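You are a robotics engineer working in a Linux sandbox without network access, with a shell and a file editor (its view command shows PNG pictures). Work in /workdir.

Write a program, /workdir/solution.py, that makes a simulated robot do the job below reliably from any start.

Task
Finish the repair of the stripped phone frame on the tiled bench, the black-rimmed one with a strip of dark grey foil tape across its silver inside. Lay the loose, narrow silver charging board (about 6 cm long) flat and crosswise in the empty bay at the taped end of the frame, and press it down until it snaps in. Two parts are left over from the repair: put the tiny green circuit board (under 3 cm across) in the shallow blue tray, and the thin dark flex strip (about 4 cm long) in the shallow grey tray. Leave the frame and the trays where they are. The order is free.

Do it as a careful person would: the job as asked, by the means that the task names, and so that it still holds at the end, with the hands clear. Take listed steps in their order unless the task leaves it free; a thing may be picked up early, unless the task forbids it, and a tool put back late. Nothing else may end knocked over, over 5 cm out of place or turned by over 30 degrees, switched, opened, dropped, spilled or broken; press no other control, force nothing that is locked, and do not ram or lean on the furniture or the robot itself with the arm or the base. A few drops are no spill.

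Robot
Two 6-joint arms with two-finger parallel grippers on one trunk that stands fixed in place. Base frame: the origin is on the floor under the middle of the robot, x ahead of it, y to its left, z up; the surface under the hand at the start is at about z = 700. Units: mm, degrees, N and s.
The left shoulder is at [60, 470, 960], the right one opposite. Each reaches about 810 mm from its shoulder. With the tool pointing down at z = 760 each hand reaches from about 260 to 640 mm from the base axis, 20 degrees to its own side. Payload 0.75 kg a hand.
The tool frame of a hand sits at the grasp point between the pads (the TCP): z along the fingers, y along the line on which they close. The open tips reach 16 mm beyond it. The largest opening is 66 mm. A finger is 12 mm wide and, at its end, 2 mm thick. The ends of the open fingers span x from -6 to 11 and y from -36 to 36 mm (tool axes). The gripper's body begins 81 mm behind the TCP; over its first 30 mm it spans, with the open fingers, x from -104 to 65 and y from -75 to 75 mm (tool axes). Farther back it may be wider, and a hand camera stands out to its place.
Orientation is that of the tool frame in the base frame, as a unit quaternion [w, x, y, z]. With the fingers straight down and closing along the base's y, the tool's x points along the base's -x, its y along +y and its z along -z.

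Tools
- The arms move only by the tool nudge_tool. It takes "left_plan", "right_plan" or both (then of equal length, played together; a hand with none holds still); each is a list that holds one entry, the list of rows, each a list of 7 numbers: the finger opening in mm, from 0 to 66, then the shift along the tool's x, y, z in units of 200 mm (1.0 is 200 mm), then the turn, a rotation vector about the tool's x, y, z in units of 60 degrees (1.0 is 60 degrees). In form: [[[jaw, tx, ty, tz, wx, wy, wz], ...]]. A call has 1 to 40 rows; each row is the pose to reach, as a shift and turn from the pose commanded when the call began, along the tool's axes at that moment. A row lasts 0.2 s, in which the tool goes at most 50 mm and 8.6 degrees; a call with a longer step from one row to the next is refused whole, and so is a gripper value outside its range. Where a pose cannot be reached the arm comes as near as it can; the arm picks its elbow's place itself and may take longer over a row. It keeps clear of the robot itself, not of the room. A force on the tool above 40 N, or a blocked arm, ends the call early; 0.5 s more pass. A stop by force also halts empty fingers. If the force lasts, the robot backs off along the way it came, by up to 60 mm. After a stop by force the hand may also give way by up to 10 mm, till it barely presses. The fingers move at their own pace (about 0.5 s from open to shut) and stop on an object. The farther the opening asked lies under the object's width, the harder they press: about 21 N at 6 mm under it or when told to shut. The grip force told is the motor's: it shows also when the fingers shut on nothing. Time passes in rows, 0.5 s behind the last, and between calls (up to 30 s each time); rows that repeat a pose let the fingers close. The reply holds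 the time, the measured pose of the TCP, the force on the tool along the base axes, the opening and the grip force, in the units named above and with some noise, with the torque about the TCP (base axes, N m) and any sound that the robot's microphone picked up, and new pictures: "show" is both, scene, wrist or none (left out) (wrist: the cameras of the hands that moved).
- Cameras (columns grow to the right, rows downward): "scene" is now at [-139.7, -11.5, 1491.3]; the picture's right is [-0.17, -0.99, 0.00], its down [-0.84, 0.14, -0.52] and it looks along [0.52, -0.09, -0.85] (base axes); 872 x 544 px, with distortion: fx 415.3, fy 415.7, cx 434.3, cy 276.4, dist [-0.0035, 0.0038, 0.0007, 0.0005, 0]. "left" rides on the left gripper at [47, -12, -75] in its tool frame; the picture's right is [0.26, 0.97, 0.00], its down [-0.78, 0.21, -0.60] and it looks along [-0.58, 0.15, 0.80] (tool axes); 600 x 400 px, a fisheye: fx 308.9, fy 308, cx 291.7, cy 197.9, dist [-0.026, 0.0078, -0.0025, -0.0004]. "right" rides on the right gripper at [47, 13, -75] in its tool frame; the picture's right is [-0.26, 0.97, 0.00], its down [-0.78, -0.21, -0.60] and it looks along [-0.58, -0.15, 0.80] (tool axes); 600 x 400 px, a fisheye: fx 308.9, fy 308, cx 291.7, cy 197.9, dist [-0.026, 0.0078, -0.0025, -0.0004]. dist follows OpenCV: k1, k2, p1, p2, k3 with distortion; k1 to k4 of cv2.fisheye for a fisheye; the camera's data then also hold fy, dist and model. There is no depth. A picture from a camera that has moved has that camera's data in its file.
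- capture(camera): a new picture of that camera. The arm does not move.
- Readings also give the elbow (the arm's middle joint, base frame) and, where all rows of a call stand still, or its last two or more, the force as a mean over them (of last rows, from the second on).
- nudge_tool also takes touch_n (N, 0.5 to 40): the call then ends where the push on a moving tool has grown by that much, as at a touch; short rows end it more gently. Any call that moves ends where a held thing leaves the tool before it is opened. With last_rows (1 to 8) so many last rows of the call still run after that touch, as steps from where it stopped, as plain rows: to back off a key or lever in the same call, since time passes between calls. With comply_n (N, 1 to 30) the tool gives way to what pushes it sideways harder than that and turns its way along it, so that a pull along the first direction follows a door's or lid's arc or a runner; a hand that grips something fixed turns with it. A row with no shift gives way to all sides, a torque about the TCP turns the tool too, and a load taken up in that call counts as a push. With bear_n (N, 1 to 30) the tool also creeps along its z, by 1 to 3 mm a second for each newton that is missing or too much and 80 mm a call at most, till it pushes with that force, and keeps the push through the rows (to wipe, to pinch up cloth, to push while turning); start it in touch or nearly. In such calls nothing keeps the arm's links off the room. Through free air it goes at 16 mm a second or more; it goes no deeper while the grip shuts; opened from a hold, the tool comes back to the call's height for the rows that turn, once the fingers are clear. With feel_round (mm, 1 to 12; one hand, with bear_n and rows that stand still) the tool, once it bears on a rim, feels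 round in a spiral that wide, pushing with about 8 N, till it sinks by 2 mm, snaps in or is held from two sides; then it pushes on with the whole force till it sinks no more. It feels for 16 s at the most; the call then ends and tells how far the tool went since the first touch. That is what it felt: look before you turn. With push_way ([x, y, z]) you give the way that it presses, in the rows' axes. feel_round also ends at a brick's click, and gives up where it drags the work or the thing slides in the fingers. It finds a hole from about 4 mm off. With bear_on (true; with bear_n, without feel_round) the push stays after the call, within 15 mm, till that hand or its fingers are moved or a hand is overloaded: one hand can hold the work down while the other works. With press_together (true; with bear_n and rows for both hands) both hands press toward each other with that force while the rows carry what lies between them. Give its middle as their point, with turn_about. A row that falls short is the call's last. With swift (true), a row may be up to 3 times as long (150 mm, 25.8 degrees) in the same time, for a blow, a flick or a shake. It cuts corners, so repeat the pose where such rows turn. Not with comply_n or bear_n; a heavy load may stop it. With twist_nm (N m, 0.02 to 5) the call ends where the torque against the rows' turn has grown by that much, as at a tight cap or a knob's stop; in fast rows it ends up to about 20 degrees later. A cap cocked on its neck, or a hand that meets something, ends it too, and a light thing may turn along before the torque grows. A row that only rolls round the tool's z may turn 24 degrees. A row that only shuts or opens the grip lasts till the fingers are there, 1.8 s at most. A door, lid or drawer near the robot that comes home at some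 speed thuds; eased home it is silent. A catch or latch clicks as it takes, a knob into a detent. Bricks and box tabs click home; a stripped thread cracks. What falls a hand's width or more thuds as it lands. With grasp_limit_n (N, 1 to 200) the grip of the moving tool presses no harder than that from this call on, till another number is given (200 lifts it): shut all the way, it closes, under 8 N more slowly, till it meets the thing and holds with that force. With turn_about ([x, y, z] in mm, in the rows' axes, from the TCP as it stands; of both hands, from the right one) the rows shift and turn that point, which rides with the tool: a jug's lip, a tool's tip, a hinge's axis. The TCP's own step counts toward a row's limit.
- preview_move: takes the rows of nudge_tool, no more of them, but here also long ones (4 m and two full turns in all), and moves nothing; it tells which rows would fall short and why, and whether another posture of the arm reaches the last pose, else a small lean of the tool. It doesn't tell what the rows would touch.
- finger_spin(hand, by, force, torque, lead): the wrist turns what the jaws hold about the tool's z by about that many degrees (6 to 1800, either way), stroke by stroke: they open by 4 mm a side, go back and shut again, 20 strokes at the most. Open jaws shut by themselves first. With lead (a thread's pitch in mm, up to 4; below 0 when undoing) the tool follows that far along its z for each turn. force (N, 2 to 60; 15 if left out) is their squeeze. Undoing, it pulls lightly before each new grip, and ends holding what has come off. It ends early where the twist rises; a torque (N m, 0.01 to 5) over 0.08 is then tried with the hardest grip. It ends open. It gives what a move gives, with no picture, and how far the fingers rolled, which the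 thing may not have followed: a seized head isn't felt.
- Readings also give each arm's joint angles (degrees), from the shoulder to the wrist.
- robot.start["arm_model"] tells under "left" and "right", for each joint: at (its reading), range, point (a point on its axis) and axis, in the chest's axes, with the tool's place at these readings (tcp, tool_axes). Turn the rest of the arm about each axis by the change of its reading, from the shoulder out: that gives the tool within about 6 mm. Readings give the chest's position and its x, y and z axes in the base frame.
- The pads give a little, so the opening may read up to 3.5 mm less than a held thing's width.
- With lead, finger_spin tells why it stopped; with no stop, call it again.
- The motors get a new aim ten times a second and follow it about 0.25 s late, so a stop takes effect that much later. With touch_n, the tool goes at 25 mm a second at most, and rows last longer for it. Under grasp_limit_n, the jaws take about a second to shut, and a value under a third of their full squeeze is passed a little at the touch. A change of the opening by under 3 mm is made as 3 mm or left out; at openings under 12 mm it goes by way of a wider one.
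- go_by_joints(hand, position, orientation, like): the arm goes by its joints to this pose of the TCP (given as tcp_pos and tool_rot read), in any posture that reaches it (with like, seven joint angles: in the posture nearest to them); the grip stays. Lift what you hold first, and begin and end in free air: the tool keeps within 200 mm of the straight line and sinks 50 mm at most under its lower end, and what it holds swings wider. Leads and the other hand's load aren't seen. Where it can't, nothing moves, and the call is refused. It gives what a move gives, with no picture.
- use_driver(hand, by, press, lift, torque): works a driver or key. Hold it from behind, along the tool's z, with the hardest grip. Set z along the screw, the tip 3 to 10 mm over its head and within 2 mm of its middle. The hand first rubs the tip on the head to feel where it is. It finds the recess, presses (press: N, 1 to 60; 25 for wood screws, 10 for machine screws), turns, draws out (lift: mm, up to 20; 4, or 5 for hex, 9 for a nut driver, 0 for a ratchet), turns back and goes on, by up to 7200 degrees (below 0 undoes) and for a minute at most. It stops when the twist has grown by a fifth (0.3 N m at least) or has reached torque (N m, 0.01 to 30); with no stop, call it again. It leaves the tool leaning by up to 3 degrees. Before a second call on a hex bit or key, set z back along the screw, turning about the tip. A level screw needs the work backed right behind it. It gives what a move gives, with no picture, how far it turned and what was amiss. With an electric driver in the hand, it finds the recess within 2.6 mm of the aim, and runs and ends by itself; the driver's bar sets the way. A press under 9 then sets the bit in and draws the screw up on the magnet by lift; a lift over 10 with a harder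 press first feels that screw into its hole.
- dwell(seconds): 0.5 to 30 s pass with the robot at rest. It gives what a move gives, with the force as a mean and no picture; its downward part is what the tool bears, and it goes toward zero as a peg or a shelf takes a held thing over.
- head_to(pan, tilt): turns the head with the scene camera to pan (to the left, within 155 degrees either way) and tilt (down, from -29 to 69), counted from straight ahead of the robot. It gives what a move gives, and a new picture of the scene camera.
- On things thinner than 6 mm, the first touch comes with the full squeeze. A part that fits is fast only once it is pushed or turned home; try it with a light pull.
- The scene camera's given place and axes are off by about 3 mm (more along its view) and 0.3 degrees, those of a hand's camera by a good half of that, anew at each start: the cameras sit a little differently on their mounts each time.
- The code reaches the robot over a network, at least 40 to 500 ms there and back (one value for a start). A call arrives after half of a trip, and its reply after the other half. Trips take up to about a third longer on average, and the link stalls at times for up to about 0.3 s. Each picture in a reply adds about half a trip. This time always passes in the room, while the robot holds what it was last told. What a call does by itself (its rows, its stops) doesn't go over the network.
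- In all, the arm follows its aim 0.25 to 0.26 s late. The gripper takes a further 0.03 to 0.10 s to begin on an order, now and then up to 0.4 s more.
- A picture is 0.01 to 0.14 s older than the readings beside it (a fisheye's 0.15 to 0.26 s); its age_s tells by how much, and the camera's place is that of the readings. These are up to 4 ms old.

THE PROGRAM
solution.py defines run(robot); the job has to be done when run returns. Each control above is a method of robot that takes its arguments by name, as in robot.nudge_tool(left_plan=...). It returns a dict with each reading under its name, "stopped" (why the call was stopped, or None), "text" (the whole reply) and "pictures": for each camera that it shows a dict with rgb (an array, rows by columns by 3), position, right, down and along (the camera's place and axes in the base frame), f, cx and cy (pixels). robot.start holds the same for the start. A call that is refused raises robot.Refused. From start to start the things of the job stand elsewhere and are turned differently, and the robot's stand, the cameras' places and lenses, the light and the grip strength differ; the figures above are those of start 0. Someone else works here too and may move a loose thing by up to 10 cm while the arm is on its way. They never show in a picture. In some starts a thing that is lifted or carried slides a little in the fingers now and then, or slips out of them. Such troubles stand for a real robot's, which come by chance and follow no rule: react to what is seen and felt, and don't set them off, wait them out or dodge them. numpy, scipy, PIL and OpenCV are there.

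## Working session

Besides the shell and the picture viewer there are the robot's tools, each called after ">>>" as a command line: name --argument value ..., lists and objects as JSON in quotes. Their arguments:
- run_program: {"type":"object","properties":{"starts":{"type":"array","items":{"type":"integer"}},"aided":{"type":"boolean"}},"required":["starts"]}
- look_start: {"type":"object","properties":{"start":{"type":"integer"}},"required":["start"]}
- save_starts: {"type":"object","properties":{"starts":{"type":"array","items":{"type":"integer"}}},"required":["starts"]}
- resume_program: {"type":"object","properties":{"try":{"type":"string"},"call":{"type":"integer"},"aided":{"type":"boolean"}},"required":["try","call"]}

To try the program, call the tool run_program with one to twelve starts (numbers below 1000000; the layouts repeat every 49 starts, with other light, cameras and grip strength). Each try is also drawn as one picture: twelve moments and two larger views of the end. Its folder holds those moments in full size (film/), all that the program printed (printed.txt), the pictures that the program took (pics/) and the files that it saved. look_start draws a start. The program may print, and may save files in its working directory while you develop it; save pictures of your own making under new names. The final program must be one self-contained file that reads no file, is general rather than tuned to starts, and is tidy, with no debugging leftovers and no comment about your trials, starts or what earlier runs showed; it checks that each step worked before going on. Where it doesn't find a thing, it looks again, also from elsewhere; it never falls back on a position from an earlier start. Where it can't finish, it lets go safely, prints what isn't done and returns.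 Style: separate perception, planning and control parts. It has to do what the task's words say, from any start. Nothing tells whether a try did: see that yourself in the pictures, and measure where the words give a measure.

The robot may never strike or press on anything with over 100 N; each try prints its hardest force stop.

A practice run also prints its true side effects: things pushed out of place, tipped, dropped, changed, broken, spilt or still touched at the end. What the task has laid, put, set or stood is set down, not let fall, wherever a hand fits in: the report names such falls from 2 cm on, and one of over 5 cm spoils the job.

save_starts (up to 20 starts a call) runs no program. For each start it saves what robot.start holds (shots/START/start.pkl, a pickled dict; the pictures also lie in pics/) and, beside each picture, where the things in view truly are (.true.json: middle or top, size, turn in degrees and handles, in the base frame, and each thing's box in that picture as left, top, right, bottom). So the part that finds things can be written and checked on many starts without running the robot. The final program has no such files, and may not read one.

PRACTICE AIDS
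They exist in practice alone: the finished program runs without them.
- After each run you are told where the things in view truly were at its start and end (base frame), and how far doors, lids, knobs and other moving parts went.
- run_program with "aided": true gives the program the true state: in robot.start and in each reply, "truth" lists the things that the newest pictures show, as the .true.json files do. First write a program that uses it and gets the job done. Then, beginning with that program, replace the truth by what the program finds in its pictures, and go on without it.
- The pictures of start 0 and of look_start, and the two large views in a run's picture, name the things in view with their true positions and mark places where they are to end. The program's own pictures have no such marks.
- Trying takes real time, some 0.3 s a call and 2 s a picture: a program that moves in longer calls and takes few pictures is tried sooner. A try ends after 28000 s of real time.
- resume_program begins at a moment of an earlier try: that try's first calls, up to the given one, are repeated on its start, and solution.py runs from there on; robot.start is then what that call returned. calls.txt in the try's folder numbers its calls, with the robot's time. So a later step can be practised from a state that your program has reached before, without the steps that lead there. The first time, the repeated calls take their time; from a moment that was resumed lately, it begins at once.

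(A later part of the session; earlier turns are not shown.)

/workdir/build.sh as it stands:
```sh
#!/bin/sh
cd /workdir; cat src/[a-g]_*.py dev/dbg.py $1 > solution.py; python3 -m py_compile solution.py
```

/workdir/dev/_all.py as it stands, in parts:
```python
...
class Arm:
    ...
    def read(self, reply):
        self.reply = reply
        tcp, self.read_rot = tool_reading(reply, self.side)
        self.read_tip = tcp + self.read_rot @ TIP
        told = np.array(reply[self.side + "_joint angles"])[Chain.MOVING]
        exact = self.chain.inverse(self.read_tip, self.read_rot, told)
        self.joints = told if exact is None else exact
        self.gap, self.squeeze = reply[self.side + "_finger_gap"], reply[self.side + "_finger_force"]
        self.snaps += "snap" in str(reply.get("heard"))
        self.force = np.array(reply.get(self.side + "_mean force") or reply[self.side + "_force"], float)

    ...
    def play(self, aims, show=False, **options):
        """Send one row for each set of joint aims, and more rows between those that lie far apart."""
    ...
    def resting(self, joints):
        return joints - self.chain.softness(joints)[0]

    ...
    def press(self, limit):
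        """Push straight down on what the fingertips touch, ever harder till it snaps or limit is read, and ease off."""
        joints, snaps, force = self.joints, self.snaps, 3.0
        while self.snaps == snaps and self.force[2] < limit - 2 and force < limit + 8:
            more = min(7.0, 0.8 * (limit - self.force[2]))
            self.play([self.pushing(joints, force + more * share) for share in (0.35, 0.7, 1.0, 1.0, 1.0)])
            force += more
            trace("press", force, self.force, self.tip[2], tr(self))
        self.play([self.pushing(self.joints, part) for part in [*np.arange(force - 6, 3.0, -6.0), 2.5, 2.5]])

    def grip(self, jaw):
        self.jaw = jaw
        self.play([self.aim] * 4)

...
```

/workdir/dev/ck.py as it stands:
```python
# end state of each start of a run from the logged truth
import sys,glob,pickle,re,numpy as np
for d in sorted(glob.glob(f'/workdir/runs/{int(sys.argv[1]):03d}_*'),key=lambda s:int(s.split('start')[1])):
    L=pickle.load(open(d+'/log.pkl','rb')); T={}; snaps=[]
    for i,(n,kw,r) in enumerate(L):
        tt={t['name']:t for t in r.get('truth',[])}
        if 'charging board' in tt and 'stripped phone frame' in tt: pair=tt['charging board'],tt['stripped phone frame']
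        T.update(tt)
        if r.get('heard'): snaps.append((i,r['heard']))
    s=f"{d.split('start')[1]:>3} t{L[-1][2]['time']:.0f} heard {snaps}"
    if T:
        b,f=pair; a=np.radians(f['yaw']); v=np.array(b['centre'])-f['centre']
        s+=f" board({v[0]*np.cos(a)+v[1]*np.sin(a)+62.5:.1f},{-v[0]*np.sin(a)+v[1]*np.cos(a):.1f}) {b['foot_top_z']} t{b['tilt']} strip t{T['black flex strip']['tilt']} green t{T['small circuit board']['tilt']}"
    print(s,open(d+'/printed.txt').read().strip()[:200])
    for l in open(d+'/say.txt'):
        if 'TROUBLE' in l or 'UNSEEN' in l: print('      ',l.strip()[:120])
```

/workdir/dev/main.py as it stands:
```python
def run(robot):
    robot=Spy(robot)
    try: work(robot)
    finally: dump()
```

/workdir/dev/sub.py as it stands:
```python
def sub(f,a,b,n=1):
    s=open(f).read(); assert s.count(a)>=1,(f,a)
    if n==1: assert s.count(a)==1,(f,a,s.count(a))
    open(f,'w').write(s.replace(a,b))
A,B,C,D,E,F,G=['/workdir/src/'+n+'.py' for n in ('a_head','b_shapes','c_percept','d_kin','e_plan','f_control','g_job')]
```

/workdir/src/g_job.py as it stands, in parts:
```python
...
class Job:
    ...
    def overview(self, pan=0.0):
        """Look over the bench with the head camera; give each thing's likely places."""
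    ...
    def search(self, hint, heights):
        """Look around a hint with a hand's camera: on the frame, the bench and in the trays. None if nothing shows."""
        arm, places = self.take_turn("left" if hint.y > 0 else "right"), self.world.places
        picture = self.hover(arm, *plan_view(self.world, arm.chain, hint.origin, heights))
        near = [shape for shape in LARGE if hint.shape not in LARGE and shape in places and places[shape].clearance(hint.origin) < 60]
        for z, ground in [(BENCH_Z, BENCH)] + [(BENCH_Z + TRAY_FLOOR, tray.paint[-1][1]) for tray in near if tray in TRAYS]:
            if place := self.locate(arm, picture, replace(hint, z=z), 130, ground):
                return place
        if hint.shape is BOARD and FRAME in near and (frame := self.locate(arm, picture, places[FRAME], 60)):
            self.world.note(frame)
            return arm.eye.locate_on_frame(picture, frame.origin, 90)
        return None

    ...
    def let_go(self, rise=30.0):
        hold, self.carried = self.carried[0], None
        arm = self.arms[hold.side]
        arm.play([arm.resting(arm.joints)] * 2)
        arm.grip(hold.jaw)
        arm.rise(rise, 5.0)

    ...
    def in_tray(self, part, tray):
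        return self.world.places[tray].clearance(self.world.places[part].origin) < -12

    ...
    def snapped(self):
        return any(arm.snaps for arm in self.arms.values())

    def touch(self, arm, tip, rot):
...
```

```bash
cd /workdir/dev; python3 - <<'E'
from sub import *
sub(G,'''        arm.play([arm.resting(arm.joints)] * 2)
        arm.grip(hold.jaw)
''','''        arm.grip(hold.jaw)
''')
sub(F,'''        self.snaps += "snap" in str(reply.get("heard"))
''','''        heard = str(reply.get("heard"))
        self.snaps += heard.count("snap") - heard.count("pop")
''')
sub(F,"while self.snaps == snaps and","while self.snaps <= snaps and")
sub(G,'''        return any(arm.snaps for arm in self.arms.values())
''','''        """Whether the charging board has been heard to snap in, and not to pop out again."""
        return sum(arm.snaps for arm in self.arms.values()) > 0
''')
sub(G,'''tray.paint[-1][1])
        if not self.in_tray(part, tray):''','''tray.paint[-1][1])
        self.overview()
        if not self.in_tray(part, tray):''')
E
cd ..; ./build.sh dev/main.py
```

```text
(no output)
```

>>> run_program --starts '[20,21,22,23,24,25,26,27,28,29]' --aided true

```text
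start 20: the program ran to its end; ended at 504 s after 203 calls; force stops 0; side effects: none; picture: runs/043_start20/film.png
truly, at the start (base frame, mm): stripped phone frame middle [482.0, -67.0, 703.0], turned -29.0 degrees; small circuit board middle [366.0, 178.0, 701.0], turned 122.0 degrees; board tray top [487.0, 183.0, 702.0], turned -93.0 degrees; black flex strip middle [333.0, -238.0, 701.0], turned 67.0 degrees; scrap tray top [471.0, -360.0, 702.0], turned 109.0 degrees; charging board middle [370.0, 80.0, 702.0], turned -90.0 degrees; grey scrap tray middle [471.0, -360.0, 712.0], turned 109.0 degrees; blue board tray middle [487.0, 183.0, 712.0], turned -93.0 degrees; foil tape tail middle [458.0, -31.0, 702.0], turned to 0.2 degrees (shut 0.0, open 100.0); foil tape tail middle [451.0, -45.0, 702.0], turned to -0.2 degrees (shut 0.0, open 100.0); foil tape strip middle [441.0, -63.0, 702.0], turned -29.0 degrees; gold phone back cover middle [809.0, -268.0, 961.0], turned -147.0 degrees; dark phone frame middle [821.0, -292.0, 955.0], turned -152.0 degrees; narrow charger lead tip middle [593.0, -493.0, 703.0], turned 179.0 degrees; wide charger lead tip middle [659.0, -468.0, 703.0], turned 135.0 degrees; empty red can middle [566.0, 404.0, 768.0], turned -132.0 degrees
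truly, at the end (base frame, mm): stripped phone frame middle [480.0, -65.0, 703.0], turned -28.0 degrees; small circuit board middle [494.0, 191.0, 703.0], turned -175.0 degrees; board tray top [487.0, 183.0, 702.0], turned -93.0 degrees; black flex strip middle [463.0, -360.0, 703.0], turned 20.0 degrees; scrap tray top [472.0, -363.0, 702.0], turned 109.0 degrees; empty red can middle [566.0, 404.0, 768.0], turned -132.0 degrees; blue board tray middle [487.0, 183.0, 712.0], turned -93.0 degrees; grey scrap tray middle [472.0, -363.0, 712.0], turned 109.0 degrees; foil tape strip middle [439.0, -61.0, 702.0], turned -28.0 degrees; charging board middle [425.0, -36.0, 704.0], turned -30.0 degrees; foil tape tail middle [448.0, -44.0, 702.0], turned to -0.2 degrees (shut 0.0, open 100.0); foil tape tail middle [456.0, -30.0, 702.0], turned to 0.2 degrees (shut 0.0, open 100.0); gold phone back cover middle [809.0, -268.0, 961.0], turned -147.0 degrees; white backlight panel middle [667.0, 276.0, 713.0], turned -128.0 degrees
truly, parts that move: foil tape tail turns from 0 (shut) to 100 (open) degrees: 0.2 at the start, 0.2 to 0.2 on the way, 0.2 at the end; foil tape tail turns from 0 (shut) to 100 (open) degrees: -0.2 at the start, -0.2 to -0.2 on the way, -0.2 at the end; far board catch slides from 0 (shut) to 1 (open) mm: -0 at the start, -0 to 0.1 on the way, 0.1 at the end; near board catch slides from 0 (shut) to 1 (open) mm: -0 at the start, -0 to -0 on the way, -0 at the end; foil tape tail turns from 0 (shut) to 100 (open) degrees: -0.2 at the start, -0.2 to -0.2 on the way, -0.2 at the end; foil tape tail turns from 0 (shut) to 100 (open) degrees: 0.2 at the start, 0.2 to 0.2 on the way, 0.2 at the end; foil tape tail turns from 0 (shut) to 100 (open) degrees: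 -0.2 at the start, -0.2 to -0.2 on the way, -0.2 at the end; foil tape tail turns from 0 (shut) to 100 (open) degrees: 0.2 at the start, 0.2 to 0.2 on the way, 0.2 at the end

start 21: the program ran to its end; ended at 585 s after 216 calls; force stops 0; side effects: none; picture: runs/043_start21/film.png
truly, at the start (base frame, mm): stripped phone frame middle [399.0, 45.0, 703.0], turned -92.0 degrees; small circuit board middle [349.0, 260.0, 701.0], turned 96.0 degrees; board tray top [474.0, 255.0, 702.0], turned 69.0 degrees; black flex strip middle [307.0, -201.0, 701.0], turned -156.0 degrees; scrap tray top [440.0, -239.0, 702.0], turned -171.0 degrees; grey scrap tray middle [440.0, -239.0, 712.0], turned -171.0 degrees; charging board middle [370.0, 130.0, 702.0], turned -90.0 degrees; blue board tray middle [474.0, 255.0, 712.0], turned 69.0 degrees; foil tape strip middle [384.0, 83.0, 702.0], turned -92.0 degrees; foil tape tail middle [404.0, 83.0, 702.0], turned to -0.2 degrees (shut 0.0, open 100.0); foil tape tail middle [420.0, 82.0, 702.0], turned to 0.2 degrees (shut 0.0, open 100.0); empty red can middle [566.0, 454.0, 768.0], turned -132.0 degrees; narrow charger lead tip middle [593.0, -443.0, 703.0], turned 179.0 degrees; gold phone back cover middle [809.0, -218.0, 961.0], turned -147.0 degrees; wide charger lead tip middle [659.0, -418.0, 703.0], turned 135.0 degrees; white backlight panel middle [667.0, 326.0, 713.0], turned -128.0 degrees
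truly, at the end (base frame, mm): stripped phone frame middle [398.0, 46.0, 703.0], turned -92.0 degrees; small circuit board middle [492.0, 257.0, 703.0], turned -175.0 degrees; board tray top [474.0, 255.0, 702.0], turned 69.0 degrees; black flex strip middle [450.0, -250.0, 703.0], turned -155.0 degrees; scrap tray top [440.0, -239.0, 702.0], turned -171.0 degrees; grey scrap tray middle [440.0, -239.0, 712.0], turned -171.0 degrees; blue board tray middle [474.0, 255.0, 712.0], turned 69.0 degrees; charging board middle [400.0, 108.0, 704.0], turned -92.0 degrees; far board catch middle [432.0, 107.0, 703.0], slid to -0.0 (shut 0.0, open 1.0); foil tape strip middle [383.0, 84.0, 702.0], turned -92.0 degrees; foil tape tail middle [403.0, 83.0, 702.0], turned to -0.2 degrees (shut 0.0, open 100.0); empty red can middle [566.0, 454.0, 768.0], turned -132.0 degrees; foil tape tail middle [419.0, 83.0, 702.0], turned to 0.2 degrees (shut 0.0, open 100.0); gold phone back cover middle [809.0, -218.0, 961.0], turned -147.0 degrees; narrow charger lead tip middle [593.0, -443.0, 703.0], turned 179.0 degrees
truly, parts that move: foil tape tail turns from 0 (shut) to 100 (open) degrees: -0.2 at the start, -0.2 to -0.2 on the way, -0.2 at the end; foil tape tail turns from 0 (shut) to 100 (open) degrees: 0.2 at the start, 0.2 to 0.2 on the way, 0.2 at the end; curved tweezers arm turns from 0 (shut) to 4 (open) degrees: -0 at the start, -0 to -0 on the way, -0 at the end; near board catch slides from 0 (shut) to 1 (open) mm: -0 at the start, -0 to -0 on the way, -0 at the end; far board catch slides from 0 (shut) to 1 (open) mm: -0 at the start, -0 to 0.7 on the way, -0 at the end; foil tape tail turns from 0 (shut) to 100 (open) degrees: -0.2 at the start, -0.2 to -0.2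 on the way, -0.2 at the end; foil tape tail turns from 0 (shut) to 100 (open) degrees: 0.2 at the start, 0.2 to 0.2 on the way, 0.2 at the end; foil tape tail turns from 0 (shut) to 100 (open) degrees: 0.2 at the start, 0.2 to 0.2 on the way, 0.2 at the end

start 22: the program ran to its end; ended at 467 s after 182 calls; force stops 0; side effects: none; picture: runs/043_start22/film.png
truly, at the start (base frame, mm): stripped phone frame middle [457.0, 38.0, 703.0], turned -157.0 degrees; small circuit board middle [317.0, 262.0, 701.0], turned 179.0 degrees; board tray top [512.0, 264.0, 702.0], turned 100.0 degrees; black flex strip middle [344.0, -120.0, 701.0], turned 78.0 degrees; scrap tray top [531.0, -216.0, 702.0], turned -120.0 degrees; blue board tray middle [512.0, 264.0, 712.0], turned 100.0 degrees; charging board middle [420.0, 130.0, 702.0], turned -90.0 degrees; foil tape strip middle [485.0, 68.0, 702.0], turned -157.0 degrees; foil tape tail middle [493.0, 49.0, 702.0], turned to -0.2 degrees (shut 0.0, open 100.0); foil tape tail middle [500.0, 35.0, 702.0], turned to 0.2 degrees (shut 0.0, open 100.0); empty red can middle [616.0, 454.0, 768.0], turned -132.0 degrees; white backlight panel middle [717.0, 326.0, 713.0], turned -128.0 degrees; small ivory phone shell middle [729.0, 301.0, 709.0], turned -95.0 degrees; half-peeled display middle [742.0, 354.0, 712.0], turned -122.0 degrees; black phone back cover middle [759.0, 267.0, 702.0], turned -52.0 degrees; grey scrap tray middle [531.0, -216.0, 712.0], turned -120.0 degrees
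truly, at the end (base frame, mm): stripped phone frame middle [459.0, 40.0, 703.0], turned -157.0 degrees; small circuit board middle [517.0, 269.0, 703.0], turned -174.0 degrees; board tray top [512.0, 264.0, 702.0], turned 100.0 degrees; black flex strip middle [535.0, -214.0, 703.0], turned -66.0 degrees; scrap tray top [531.0, -216.0, 702.0], turned -120.0 degrees; blue board tray middle [512.0, 264.0, 712.0], turned 100.0 degrees; grey scrap tray middle [531.0, -216.0, 712.0], turned -120.0 degrees; near board catch middle [504.0, 94.0, 703.0], slid to -0.0 (shut 0.0, open 1.0); foil tape strip middle [488.0, 69.0, 702.0], turned -157.0 degrees; empty red can middle [616.0, 454.0, 768.0], turned -132.0 degrees; charging board middle [516.0, 65.0, 704.0], turned -156.0 degrees; foil tape tail middle [496.0, 51.0, 702.0], turned to -0.2 degrees (shut 0.0, open 100.0); foil tape tail middle [502.0, 36.0, 702.0], turned to 0.2 degrees (shut 0.0, open 100.0)
truly, parts that move: foil tape tail turns from 0 (shut) to 100 (open) degrees: -0.2 at the start, -0.2 to -0.2 on the way, -0.2 at the end; foil tape tail turns from 0 (shut) to 100 (open) degrees: 0.2 at the start, 0.2 to 0.2 on the way, 0.2 at the end; near board catch slides from 0 (shut) to 1 (open) mm: -0 at the start, -0 to -0 on the way, -0 at the end; far board catch slides from 0 (shut) to 1 (open) mm: -0 at the start, -0 to 0.9 on the way, -0 at the end; foil tape tail turns from 0 (shut) to 100 (open) degrees: -0.2 at the start, -0.2 to -0.2 on the way, -0.2 at the end; foil tape tail turns from 0 (shut) to 100 (open) degrees: 0.2 at the start, 0.2 to 0.2 on the way, 0.2 at the end; foil tape tail turns from 0 (shut) to 100 (open) degrees: -0.2 at the start, -0.2 to -0.2 on the way, -0.2 at the end; foil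 tape tail turns from 0 (shut) to 100 (open) degrees: 0.2 at the start, 0.2 to 0.2 on the way, 0.2 at the end

start 23: the program ran to its end; ended at 503 s after 210 calls; force stops 0; side effects: none; picture: runs/043_start23/film.png
truly, at the start (base frame, mm): stripped phone frame middle [483.0, -35.0, 703.0], turned -66.0 degrees; small circuit board middle [379.0, 248.0, 701.0], turned 92.0 degrees; board tray top [483.0, 202.0, 702.0], turned -90.0 degrees; black flex strip middle [279.0, -197.0, 701.0], turned -178.0 degrees; scrap tray top [492.0, -278.0, 702.0], turned -23.0 degrees; empty red can middle [566.0, 404.0, 768.0], turned -132.0 degrees; blue board tray middle [483.0, 202.0, 712.0], turned -90.0 degrees; white backlight panel middle [667.0, 276.0, 713.0], turned -128.0 degrees; small ivory phone shell middle [679.0, 251.0, 709.0], turned -95.0 degrees; white tablet back cover middle [681.0, 322.0, 707.0], turned -89.0 degrees; half-peeled display middle [692.0, 304.0, 712.0], turned -122.0 degrees; charging board middle [370.0, 80.0, 702.0], turned -90.0 degrees; foil tape strip middle [453.0, -7.0, 702.0], turned -66.0 degrees; black phone back cover middle [709.0, 217.0, 702.0], turned -52.0 degrees; foil tape tail middle [471.0, 1.0, 702.0], turned to -0.2 degrees (shut 0.0, open 100.0); foil tape tail middle [486.0, 8.0, 702.0], turned to 0.2 degrees (shut 0.0, open 100.0)
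truly, at the end (base frame, mm): stripped phone frame middle [481.0, -33.0, 703.0], turned -66.0 degrees; small circuit board middle [495.0, 203.0, 703.0], turned -173.0 degrees; board tray top [484.0, 201.0, 702.0], turned -90.0 degrees; black flex strip middle [491.0, -278.0, 703.0], turned -156.0 degrees; scrap tray top [492.0, -278.0, 702.0], turned -23.0 degrees; blue board tray middle [484.0, 201.0, 712.0], turned -90.0 degrees; grey scrap tray middle [492.0, -278.0, 712.0], turned -23.0 degrees; empty red can middle [566.0, 404.0, 768.0], turned -132.0 degrees; far board catch middle [484.0, 37.0, 703.0], slid to -0.0 (shut 0.0, open 1.0); charging board middle [455.0, 24.0, 704.0], turned -68.0 degrees; gold phone back cover middle [809.0, -268.0, 961.0], turned -147.0 degrees; foil tape strip middle [450.0, -5.0, 702.0], turned -66.0 degrees; white backlight panel middle [667.0, 276.0, 713.0], turned -128.0 degrees; foil tape tail middle [483.0, 10.0, 702.0], turned to 0.2 degrees (shut 0.0, open 100.0); foil tape tail middle [468.0, 3.0, 702.0], turned to -0.2 degrees (shut 0.0, open 100.0)
truly, parts that move: foil tape tail turns from 0 (shut) to 100 (open) degrees: -0.2 at the start, -0.2 to -0.2 on the way, -0.2 at the end; foil tape tail turns from 0 (shut) to 100 (open) degrees: 0.2 at the start, 0.2 to 0.2 on the way, 0.2 at the end; near board catch slides from 0 (shut) to 1 (open) mm: -0 at the start, -0 to -0 on the way, -0 at the end; far board catch slides from 0 (shut) to 1 (open) mm: -0 at the start, -0 to 0.4 on the way, -0 at the end; foil tape tail turns from 0 (shut) to 100 (open) degrees: 0.2 at the start, 0.2 to 0.2 on the way, 0.2 at the end; foil tape tail turns from 0 (shut) to 100 (open) degrees: -0.2 at the start, -0.2 to -0.2 on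 the way, -0.2 at the end; foil tape tail turns from 0 (shut) to 100 (open) degrees: 0.2 at the start, 0.2 to 0.2 on the way, 0.2 at the end; foil tape tail turns from 0 (shut) to 100 (open) degrees: -0.2 at the start, -0.2 to -0.2 on the way, -0.2 at the end

start 24: the program ran to its end; ended at 717 s after 289 calls; force stops 0; side effects: none; picture: runs/043_start24/film.png
truly, at the start (base frame, mm): stripped phone frame middle [520.0, -75.0, 703.0], turned 38.0 degrees; small circuit board middle [413.0, 120.0, 701.0], turned 104.0 degrees; board tray top [536.0, 160.0, 702.0], turned 79.0 degrees; black flex strip middle [378.0, -249.0, 701.0], turned -35.0 degrees; scrap tray top [555.0, -319.0, 702.0], turned 154.0 degrees; grey scrap tray middle [555.0, -319.0, 712.0], turned 154.0 degrees; foil tape strip middle [500.0, -111.0, 702.0], turned 38.0 degrees; foil tape tail middle [487.0, -95.0, 702.0], turned to -0.2 degrees (shut 0.0, open 100.0); foil tape tail middle [478.0, -82.0, 702.0], turned to 0.2 degrees (shut 0.0, open 100.0); charging board middle [420.0, 80.0, 702.0], turned -90.0 degrees; blue board tray middle [536.0, 160.0, 712.0], turned 79.0 degrees; wide charger lead tip middle [709.0, -468.0, 703.0], turned 135.0 degrees; steel alcohol dish middle [482.0, -652.0, 716.0], turned -90.0 degrees
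truly, at the end (base frame, mm): stripped phone frame middle [521.0, -76.0, 703.0], turned 38.0 degrees; small circuit board middle [538.0, 168.0, 703.0], turned -55.0 degrees; board tray top [539.0, 158.0, 702.0], turned 79.0 degrees; black flex strip middle [553.0, -315.0, 703.0], turned 23.0 degrees; scrap tray top [558.0, -318.0, 702.0], turned 155.0 degrees; charging board middle [472.0, -114.0, 704.0], turned 37.0 degrees; grey scrap tray middle [558.0, -318.0, 712.0], turned 155.0 degrees; blue board tray middle [539.0, 158.0, 712.0], turned 79.0 degrees; empty red can middle [616.0, 404.0, 768.0], turned -132.0 degrees; foil tape strip middle [501.0, -112.0, 702.0], turned 38.0 degrees; foil tape tail middle [489.0, -96.0, 702.0], turned to -0.2 degrees (shut 0.0, open 100.0); foil tape tail middle [479.0, -84.0, 702.0], turned to 0.2 degrees (shut 0.0, open 100.0); glue crumb middle [611.0, 327.0, 701.0], turned 60.0 degrees
truly, parts that move: foil tape tail turns from 0 (shut) to 100 (open) degrees: -0.2 at the start, -0.2 to -0.2 on the way, -0.2 at the end; foil tape tail turns from 0 (shut) to 100 (open) degrees: 0.2 at the start, 0.2 to 0.2 on the way, 0.2 at the end; near board catch slides from 0 (shut) to 1 (open) mm: -0 at the start, -0 to -0 on the way, -0 at the end; foil tape tail turns from 0 (shut) to 100 (open) degrees: -0.2 at the start, -0.2 to -0.2 on the way, -0.2 at the end; foil tape tail turns from 0 (shut) to 100 (open) degrees: 0.2 at the start, 0.2 to 0.2 on the way, 0.2 at the end; foil tape tail turns from 0 (shut) to 100 (open) degrees: -0.2 at the start, -0.2 to -0.2 on the way, -0.2 at the end; foil tape tail turns from 0 (shut) to 100 (open) degrees: 0.2 at the start, 0.2 to 0.2 on the way, 0.2 at the end; far board catch slides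 from 0 (shut) to 1 (open) mm: 0.1 at the start, -0 to 0.3 on the way, -0 at the end

start 25: the program ran to its end; ended at 1332 s after 569 calls; force stops 0; side effects: none; picture: runs/043_start25/film.png
truly, at the start (base frame, mm): stripped phone frame middle [483.0, 56.0, 703.0], turned -91.0 degrees; small circuit board middle [254.0, 255.0, 701.0], turned -22.0 degrees; board tray top [500.0, 270.0, 702.0], turned -90.0 degrees; black flex strip middle [288.0, -127.0, 701.0], turned 55.0 degrees; scrap tray top [492.0, -220.0, 702.0], turned -69.0 degrees; blue board tray middle [500.0, 270.0, 712.0], turned -90.0 degrees; charging board middle [370.0, 180.0, 702.0], turned -90.0 degrees; grey scrap tray middle [492.0, -220.0, 712.0], turned -69.0 degrees; foil tape strip middle [468.0, 94.0, 702.0], turned -91.0 degrees; empty red can middle [566.0, 504.0, 768.0], turned -132.0 degrees; foil tape tail middle [488.0, 94.0, 702.0], turned to -0.2 degrees (shut 0.0, open 100.0); foil tape tail middle [504.0, 94.0, 702.0], turned to 0.2 degrees (shut 0.0, open 100.0); white backlight panel middle [667.0, 376.0, 713.0], turned -128.0 degrees; small ivory phone shell middle [679.0, 351.0, 709.0], turned -95.0 degrees; half-peeled display middle [692.0, 404.0, 712.0], turned -122.0 degrees; white tablet back cover middle [681.0, 422.0, 707.0], turned -89.0 degrees
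truly, at the end (base frame, mm): stripped phone frame middle [483.0, 56.0, 703.0], turned -91.0 degrees; small circuit board middle [499.0, 275.0, 703.0], turned -175.0 degrees; board tray top [500.0, 270.0, 702.0], turned -90.0 degrees; black flex strip middle [489.0, -223.0, 703.0], turned 14.0 degrees; scrap tray top [493.0, -219.0, 702.0], turned -69.0 degrees; blue board tray middle [500.0, 270.0, 712.0], turned -90.0 degrees; grey scrap tray middle [493.0, -219.0, 712.0], turned -69.0 degrees; near board catch middle [452.0, 118.0, 703.0], slid to -0.0 (shut 0.0, open 1.0); charging board middle [483.0, 118.0, 704.0], turned -91.0 degrees; foil tape strip middle [467.0, 94.0, 702.0], turned -91.0 degrees; far board catch middle [515.0, 118.0, 703.0], slid to -0.0 (shut 0.0, open 1.0); foil tape tail middle [487.0, 94.0, 702.0], turned to -0.2 degrees (shut 0.0, open 100.0); foil tape tail middle [503.0, 93.0, 702.0], turned to 0.2 degrees (shut 0.0, open 100.0); empty red can middle [566.0, 504.0, 768.0], turned -132.0 degrees; narrow charger lead tip middle [593.0, -393.0, 703.0], turned 179.0 degrees; gold phone back cover middle [809.0, -168.0, 961.0], turned -147.0 degrees
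truly, parts that move: foil tape tail turns from 0 (shut) to 100 (open) degrees: -0.2 at the start, -0.2 to -0.2 on the way, -0.2 at the end; foil tape tail turns from 0 (shut) to 100 (open) degrees: 0.2 at the start, 0.2 to 0.2 on the way, 0.2 at the end; near board catch slides from 0 (shut) to 1 (open) mm: -0 at the start, -0 to -0 on the way, -0 at the end; far board catch slides from 0 (shut) to 1 (open) mm: -0 at the start, -0 to 0.7 on the way, -0 at the end; curved tweezers arm turns from 0 (shut) to 4 (open) degrees: -0 at the start, -0 to -0 on the way, -0 at the end; foil tape tail turns from 0 (shut) to 100 (open) degrees: -0.2 at the start, -0.2 to -0.2 on the way, -0.2 at the end; foil tape tail turns from 0 (shut) to 100 (open) degrees: 0.2 at the start, 0.2 to 0.2 on the way, 0.2 at the end; foil tape tail turns from 0 (shut) to 100 (open) degrees: 0.2 at the start, 0.2 to 0.2 on the way, 0.2 at the end

start 26: the program ran to its end; ended at 619 s after 239 calls; force stops 0; side effects: none; picture: runs/043_start26/film.png
truly, at the start (base frame, mm): stripped phone frame middle [485.0, -83.0, 703.0], turned -167.0 degrees; small circuit board middle [327.0, 129.0, 701.0], turned 9.0 degrees; board tray top [550.0, 120.0, 702.0], turned -90.0 degrees; black flex strip middle [325.0, -185.0, 701.0], turned 89.0 degrees; scrap tray top [541.0, -329.0, 702.0], turned 59.0 degrees; charging board middle [420.0, 30.0, 702.0], turned -90.0 degrees; blue board tray middle [550.0, 120.0, 712.0], turned -90.0 degrees; foil tape tail middle [527.0, -94.0, 702.0], turned to 0.2 degrees (shut 0.0, open 100.0); foil tape strip middle [518.0, -59.0, 702.0], turned -167.0 degrees; foil tape tail middle [523.0, -78.0, 702.0], turned to -0.2 degrees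 (shut 0.0, open 100.0); grey scrap tray middle [541.0, -329.0, 712.0], turned 59.0 degrees; empty red can middle [616.0, 354.0, 768.0], turned -132.0 degrees; white backlight panel middle [717.0, 226.0, 713.0], turned -128.0 degrees; small ivory phone shell middle [729.0, 201.0, 709.0], turned -95.0 degrees; half-peeled display middle [742.0, 254.0, 712.0], turned -122.0 degrees; white tablet back cover middle [731.0, 272.0, 707.0], turned -89.0 degrees
truly, at the end (base frame, mm): stripped phone frame middle [485.0, -83.0, 703.0], turned -167.0 degrees; small circuit board middle [549.0, 157.0, 703.0], turned 6.0 degrees; board tray top [550.0, 120.0, 702.0], turned -90.0 degrees; black flex strip middle [546.0, -331.0, 703.0], turned 19.0 degrees; scrap tray top [541.0, -328.0, 702.0], turned 59.0 degrees; empty red can middle [616.0, 354.0, 768.0], turned -132.0 degrees; grey scrap tray middle [541.0, -328.0, 712.0], turned 59.0 degrees; blue board tray middle [550.0, 120.0, 712.0], turned -90.0 degrees; foil tape tail middle [526.0, -94.0, 702.0], turned to 0.2 degrees (shut 0.0, open 100.0); glue crumb middle [611.0, 277.0, 701.0], turned 60.0 degrees; foil tape tail middle [523.0, -78.0, 702.0], turned to -0.2 degrees (shut 0.0, open 100.0); far board catch middle [553.0, -100.0, 703.0], slid to -0.0 (shut 0.0, open 1.0); foil tape strip middle [518.0, -59.0, 702.0], turned -167.0 degrees; charging board middle [545.0, -69.0, 704.0], turned -167.0 degrees
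truly, parts that move: foil tape tail turns from 0 (shut) to 100 (open) degrees: 0.2 at the start, 0.2 to 0.2 on the way, 0.2 at the end; foil tape tail turns from 0 (shut) to 100 (open) degrees: -0.2 at the start, -0.2 to -0.2 on the way, -0.2 at the end; near board catch slides from 0 (shut) to 1 (open) mm: -0 at the start, -0 to 0.3 on the way, -0 at the end; far board catch slides from 0 (shut) to 1 (open) mm: -0 at the start, -0 to 0.2 on the way, -0 at the end; foil tape tail turns from 0 (shut) to 100 (open) degrees: 0.2 at the start, 0.2 to 0.2 on the way, 0.2 at the end; foil tape tail turns from 0 (shut) to 100 (open) degrees: -0.2 at the start, -0.2 to -0.2 on the way, -0.2 at the end; curved tweezers arm turns from 0 (shut) to 4 (open) degrees: -0 at the start, -0 to -0 on the way, -0 at the end; pliers handle turns from 0 (shut) to 38 (open) degrees: 0 at the start, 0 to 0 on the way, 0 at the end

start 27: the program ran to its end; ended at 702 s after 277 calls; force stops 0; side effects: none; picture: runs/043_start27/film.png
truly, at the start (base frame, mm): stripped phone frame middle [436.0, -87.0, 703.0], turned -90.0 degrees; small circuit board middle [306.0, 101.0, 701.0], turned -24.0 degrees; board tray top [514.0, 172.0, 702.0], turned -97.0 degrees; black flex strip middle [326.0, -290.0, 701.0], turned 105.0 degrees; scrap tray top [529.0, -354.0, 702.0], turned -127.0 degrees; charging board middle [420.0, 30.0, 702.0], turned -90.0 degrees; blue board tray middle [514.0, 172.0, 712.0], turned -97.0 degrees; foil tape strip middle [420.0, -49.0, 702.0], turned -90.0 degrees; foil tape tail middle [440.0, -49.0, 702.0], turned to -0.2 degrees (shut 0.0, open 100.0); foil tape tail middle [456.0, -49.0, 702.0], turned to 0.2 degrees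 (shut 0.0, open 100.0); grey scrap tray middle [529.0, -354.0, 712.0], turned -127.0 degrees; empty red can middle [616.0, 354.0, 768.0], turned -132.0 degrees; white backlight panel middle [717.0, 226.0, 713.0], turned -128.0 degrees; small ivory phone shell middle [729.0, 201.0, 709.0], turned -95.0 degrees; half-peeled display middle [742.0, 254.0, 712.0], turned -122.0 degrees; black phone back cover middle [759.0, 167.0, 702.0], turned -52.0 degrees
truly, at the end (base frame, mm): stripped phone frame middle [435.0, -87.0, 703.0], turned -90.0 degrees; small circuit board middle [523.0, 180.0, 703.0], turned -83.0 degrees; board tray top [515.0, 171.0, 702.0], turned -97.0 degrees; black flex strip middle [534.0, -347.0, 703.0], turned 22.0 degrees; scrap tray top [531.0, -354.0, 702.0], turned -127.0 degrees; empty red can middle [616.0, 354.0, 768.0], turned -132.0 degrees; blue board tray middle [515.0, 171.0, 712.0], turned -97.0 degrees; grey scrap tray middle [531.0, -354.0, 712.0], turned -127.0 degrees; foil tape strip middle [419.0, -49.0, 702.0], turned -90.0 degrees; foil tape tail middle [439.0, -49.0, 702.0], turned to -0.2 degrees (shut 0.0, open 100.0); foil tape tail middle [455.0, -49.0, 702.0], turned to 0.2 degrees (shut 0.0, open 100.0); charging board middle [435.0, -25.0, 704.0], turned -89.0 degrees
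truly, parts that move: foil tape tail turns from 0 (shut) to 100 (open) degrees: -0.2 at the start, -0.2 to -0.2 on the way, -0.2 at the end; foil tape tail turns from 0 (shut) to 100 (open) degrees: 0.2 at the start, 0.2 to 0.2 on the way, 0.2 at the end; near board catch slides from 0 (shut) to 1 (open) mm: -0 at the start, -0 to -0 on the way, -0 at the end; far board catch slides from 0 (shut) to 1 (open) mm: -0 at the start, -0 to 0.1 on the way, -0 at the end; foil tape tail turns from 0 (shut) to 100 (open) degrees: -0.2 at the start, -0.2 to -0.2 on the way, -0.2 at the end; foil tape tail turns from 0 (shut) to 100 (open) degrees: 0.2 at the start, 0.2 to 0.2 on the way, 0.2 at the end; foil tape tail turns from 0 (shut) to 100 (open) degrees: 0.2 at the start, 0.2 to 0.2 on the way, 0.2 at the end; foil tape tail turns from 0 (shut) to 100 (open) degrees: -0.2 at the start, -0.2 to -0.2 on the way, -0.2 at the end

start 28: the program ran to its end; ended at 1449 s after 411 calls; force stops 0; side effects: none; picture: runs/043_start28/film.png
truly, at the start (base frame, mm): stripped phone frame middle [447.0, -27.0, 703.0], turned -15.0 degrees; small circuit board middle [295.0, 151.0, 701.0], turned -134.0 degrees; board tray top [477.0, 180.0, 702.0], turned 86.0 degrees; black flex strip middle [446.0, -137.0, 701.0], turned 161.0 degrees; scrap tray top [479.0, -278.0, 702.0], turned 1.0 degrees; charging board middle [370.0, 80.0, 702.0], turned -90.0 degrees; blue board tray middle [477.0, 180.0, 712.0], turned 86.0 degrees; foil tape tail middle [415.0, 2.0, 702.0], turned to 0.2 degrees (shut 0.0, open 100.0); foil tape tail middle [411.0, -14.0, 702.0], turned to -0.2 degrees (shut 0.0, open 100.0); grey scrap tray middle [479.0, -278.0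, 712.0], turned 1.0 degrees; foil tape strip middle [406.0, -33.0, 702.0], turned -15.0 degrees; empty red can middle [566.0, 404.0, 768.0], turned -132.0 degrees; white backlight panel middle [667.0, 276.0, 713.0], turned -128.0 degrees; small ivory phone shell middle [679.0, 251.0, 709.0], turned -95.0 degrees; black phone back cover middle [709.0, 217.0, 702.0], turned -52.0 degrees; half-peeled display middle [692.0, 304.0, 712.0], turned -122.0 degrees
truly, at the end (base frame, mm): stripped phone frame middle [447.0, -27.0, 703.0], turned -15.0 degrees; small circuit board middle [486.0, 187.0, 703.0], turned -173.0 degrees; board tray top [477.0, 180.0, 702.0], turned 86.0 degrees; black flex strip middle [486.0, -278.0, 703.0], turned -157.0 degrees; scrap tray top [480.0, -278.0, 702.0], turned 1.0 degrees; grey scrap tray middle [480.0, -278.0, 712.0], turned 1.0 degrees; empty red can middle [566.0, 404.0, 768.0], turned -132.0 degrees; blue board tray middle [477.0, 180.0, 712.0], turned 86.0 degrees; foil tape strip middle [406.0, -33.0, 702.0], turned -15.0 degrees; charging board middle [382.0, 26.0, 705.0], turned 95.0 degrees; foil tape tail middle [411.0, -14.0, 702.0], turned to -0.2 degrees (shut 0.0, open 100.0); gold phone back cover middle [809.0, -268.0, 961.0], turned -147.0 degrees; foil tape tail middle [415.0, 2.0, 702.0], turned to 0.2 degrees (shut 0.0, open 100.0); white backlight panel middle [667.0, 276.0, 713.0], turned -128.0 degrees
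truly, parts that move: foil tape tail turns from 0 (shut) to 100 (open) degrees: 0.2 at the start, 0.2 to 0.2 on the way, 0.2 at the end; foil tape tail turns from 0 (shut) to 100 (open) degrees: -0.2 at the start, -0.2 to -0.2 on the way, -0.2 at the end; far board catch slides from 0 (shut) to 1 (open) mm: -0 at the start, -0 to -0 on the way, -0 at the end; near board catch slides from 0 (shut) to 1 (open) mm: -0 at the start, -0 to -0 on the way, -0 at the end; curved tweezers arm turns from 0 (shut) to 4 (open) degrees: -0 at the start, -0 to -0 on the way, -0 at the end; pliers handle turns from 0 (shut) to 38 (open) degrees: 0 at the start, 0 to 0 on the way, 0 at the end
Not done: putting the charging board in the phone frame (the charging board is not where it was).

start 29: the program ran to its end; ended at 625 s after 247 calls; force stops 1, the hardest at 40 N; side effects: none; picture: runs/043_start29/film.png
truly, at the start (base frame, mm): stripped phone frame middle [340.0, -73.0, 703.0], turned -161.0 degrees; small circuit board middle [316.0, 214.0, 701.0], turned 60.0 degrees; board tray top [450.0, 120.0, 702.0], turned -90.0 degrees; black flex strip middle [279.0, -241.0, 701.0], turned 29.0 degrees; scrap tray top [414.0, -316.0, 702.0], turned -59.0 degrees; blue board tray middle [450.0, 120.0, 712.0], turned -90.0 degrees; empty red can middle [516.0, 354.0, 768.0], turned -132.0 degrees; white backlight panel middle [617.0, 226.0, 713.0], turned -128.0 degrees; small ivory phone shell middle [629.0, 201.0, 709.0], turned -95.0 degrees; far board catch middle [409.0, -83.0, 703.0], slid to -0.0 (shut 0.0, open 1.0); foil tape tail middle [382.0, -80.0, 702.0], turned to 0.2 degrees (shut 0.0, open 100.0); half-peeled display middle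 [642.0, 254.0, 712.0], turned -122.0 degrees; charging board middle [320.0, 30.0, 702.0], turned -90.0 degrees; foil tape tail middle [377.0, -65.0, 702.0], turned to -0.2 degrees (shut 0.0, open 100.0); white tablet back cover middle [631.0, 272.0, 707.0], turned -89.0 degrees; black phone back cover middle [659.0, 167.0, 702.0], turned -52.0 degrees
truly, at the end (base frame, mm): stripped phone frame middle [339.0, -74.0, 703.0], turned -161.0 degrees; small circuit board middle [459.0, 124.0, 703.0], turned -87.0 degrees; board tray top [450.0, 120.0, 702.0], turned -90.0 degrees; black flex strip middle [413.0, -320.0, 703.0], turned 52.0 degrees; scrap tray top [415.0, -315.0, 702.0], turned -59.0 degrees; empty red can middle [516.0, 354.0, 768.0], turned -132.0 degrees; grey scrap tray middle [415.0, -315.0, 712.0], turned -59.0 degrees; blue board tray middle [450.0, 120.0, 712.0], turned -90.0 degrees; gold phone back cover middle [759.0, -318.0, 961.0], turned -147.0 degrees; far board catch middle [408.0, -84.0, 703.0], slid to -0.0 (shut 0.0, open 1.0); foil tape tail middle [381.0, -81.0, 702.0], turned to 0.2 degrees (shut 0.0, open 100.0); foil tape tail middle [376.0, -66.0, 702.0], turned to -0.2 degrees (shut 0.0, open 100.0); dark phone frame middle [771.0, -342.0, 955.0], turned -152.0 degrees; white backlight panel middle [617.0, 226.0, 713.0], turned -128.0 degrees; charging board middle [398.0, -54.0, 704.0], turned -162.0 degrees; foil tape strip middle [370.0, -47.0, 702.0], turned -161.0 degrees
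truly, parts that move: far board catch slides from 0 (shut) to 1 (open) mm: -0 at the start, -0 to -0 on the way, -0 at the end; foil tape tail turns from 0 (shut) to 100 (open) degrees: 0.2 at the start, 0.2 to 0.2 on the way, 0.2 at the end; foil tape tail turns from 0 (shut) to 100 (open) degrees: -0.2 at the start, -0.2 to -0.2 on the way, -0.2 at the end; curved tweezers arm turns from 0 (shut) to 4 (open) degrees: -0 at the start, -0 to -0 on the way, -0 at the end; near board catch slides from 0 (shut) to 1 (open) mm: -0 at the start, -0 to 0.4 on the way, -0 at the end; foil tape tail turns from 0 (shut) to 100 (open) degrees: -0.2 at the start, -0.2 to -0.2 on the way, -0.2 at the end; foil tape tail turns from 0 (shut) to 100 (open) degrees: 0.2 at the start, 0.2 to 0.2 on the way, 0.2 at the end; foil tape tail turns from 0 (shut) to 100 (open) degrees: -0.2 at the start, -0.2 to -0.2 on the way, -0.2 at the end
```

```bash
cd /workdir/dev; python3 ck.py 43
```

```text
 20 t504 heard [(70, 'snap')] board(0.3,-0.2) [702.0, 706.0] t0 strip t0 green t0 
 21 t585 heard [(84, 'snap')] board(0.5,-0.2) [702.0, 706.0] t0 strip t0 green t0 
       [43] TROUBLE Trouble('the fingers do not hold the charging board')
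 22 t467 heard [(52, 'snap')] board(0.3,-0.7) [702.0, 706.0] t0 strip t0 green t0 
 23 t503 heard [(68, 'snap')] board(-0.1,-0.6) [702.0, 706.0] t0 strip t0 green t0 
 24 t717 heard [(145, 'snap')] board(0.5,0.2) [702.0, 706.0] t0 strip t0 green t0 
       [24] TROUBLE Trouble('the left arm was stopped: stopped in row 4 (left hand): the held thing left the tool; the commande
       [124] TROUBLE Trouble("a pose is out of the arm's reach")
 25 t1332 heard [(130, 'snap')] board(0.5,-1.1) [702.0, 706.0] t0 strip t0 green t0 
       [24] TROUBLE Trouble('the left arm was stopped: stopped in row 16 (left hand): the held thing left the tool; the command
       [141] TROUBLE Lost('the flex strip is not where it was')
       [363] TROUBLE Trouble("the flex strip does not come to lie right at the bench's edge")
 26 t619 heard [(84, 'snap')] board(0.9,-0.1) [702.0, 706.0] t0 strip t0 green t0 
 27 t702 heard [(87, 'snap')] board(0.5,0.0) [702.0, 706.0] t0 strip t0 green t0 
       [91] TROUBLE Trouble('the charging board does not lie in the bay')
 28 t1449 heard [] board(-14.0,34.4) [700.0, 710.0] t22 strip t0 green t0 Not done: putting the charging board in the phone frame (the charging board is not where it was).
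       [33] TROUBLE Trouble('the left arm was stopped: stopped in row 14 (left hand): the held thing left the tool; the command
       [63] TROUBLE Trouble('the left arm was stopped: stopped in row 25 (left hand): the held thing left the tool; the command
       [106] TROUBLE Trouble('the charging board is nowhere to be seen')
       [144] TROUBLE Trouble('the charging board is nowhere to be seen')
       [184] TROUBLE Trouble('the charging board is nowhere to be seen')
       [224] TROUBLE Trouble('the charging board is nowhere to be seen')
       [262] TROUBLE Trouble('the charging board is nowhere to be seen')
       [271] TROUBLE Lost('the charging board is not where it was')
 29 t625 heard [(82, 'snap')] board(0.2,0.3) [702.0, 706.0] t0 strip t0 green t0 
       [22] TROUBLE Trouble('the right arm was stopped: stopped in row 1 (right hand): the force on the tool passed its limit a
```

```bash
cd /workdir && ls && wc -l src/*.py && cat build.sh && ls runs | tail -15
```

```text
__pycache__
build.sh
dev
pics
runs
shots
solution.py
src
src_v1
src_v2
start0
tab.py
   59 src/a_head.py
  181 src/b_shapes.py
  485 src/c_percept.py
  116 src/d_kin.py
  399 src/e_plan.py
  198 src/f_control.py
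  501 src/g_job.py
 1939 total
#!/bin/sh
cd /workdir; cat src/[a-g]_*.py dev/dbg.py $1 > solution.py; python3 -m py_compile solution.py
042_start19
042_start5
042_start7
042_start8
042_start9
043_start20
043_start21
043_start22
043_start23
043_start24
043_start25
043_start26
043_start27
043_start28
043_start29
```

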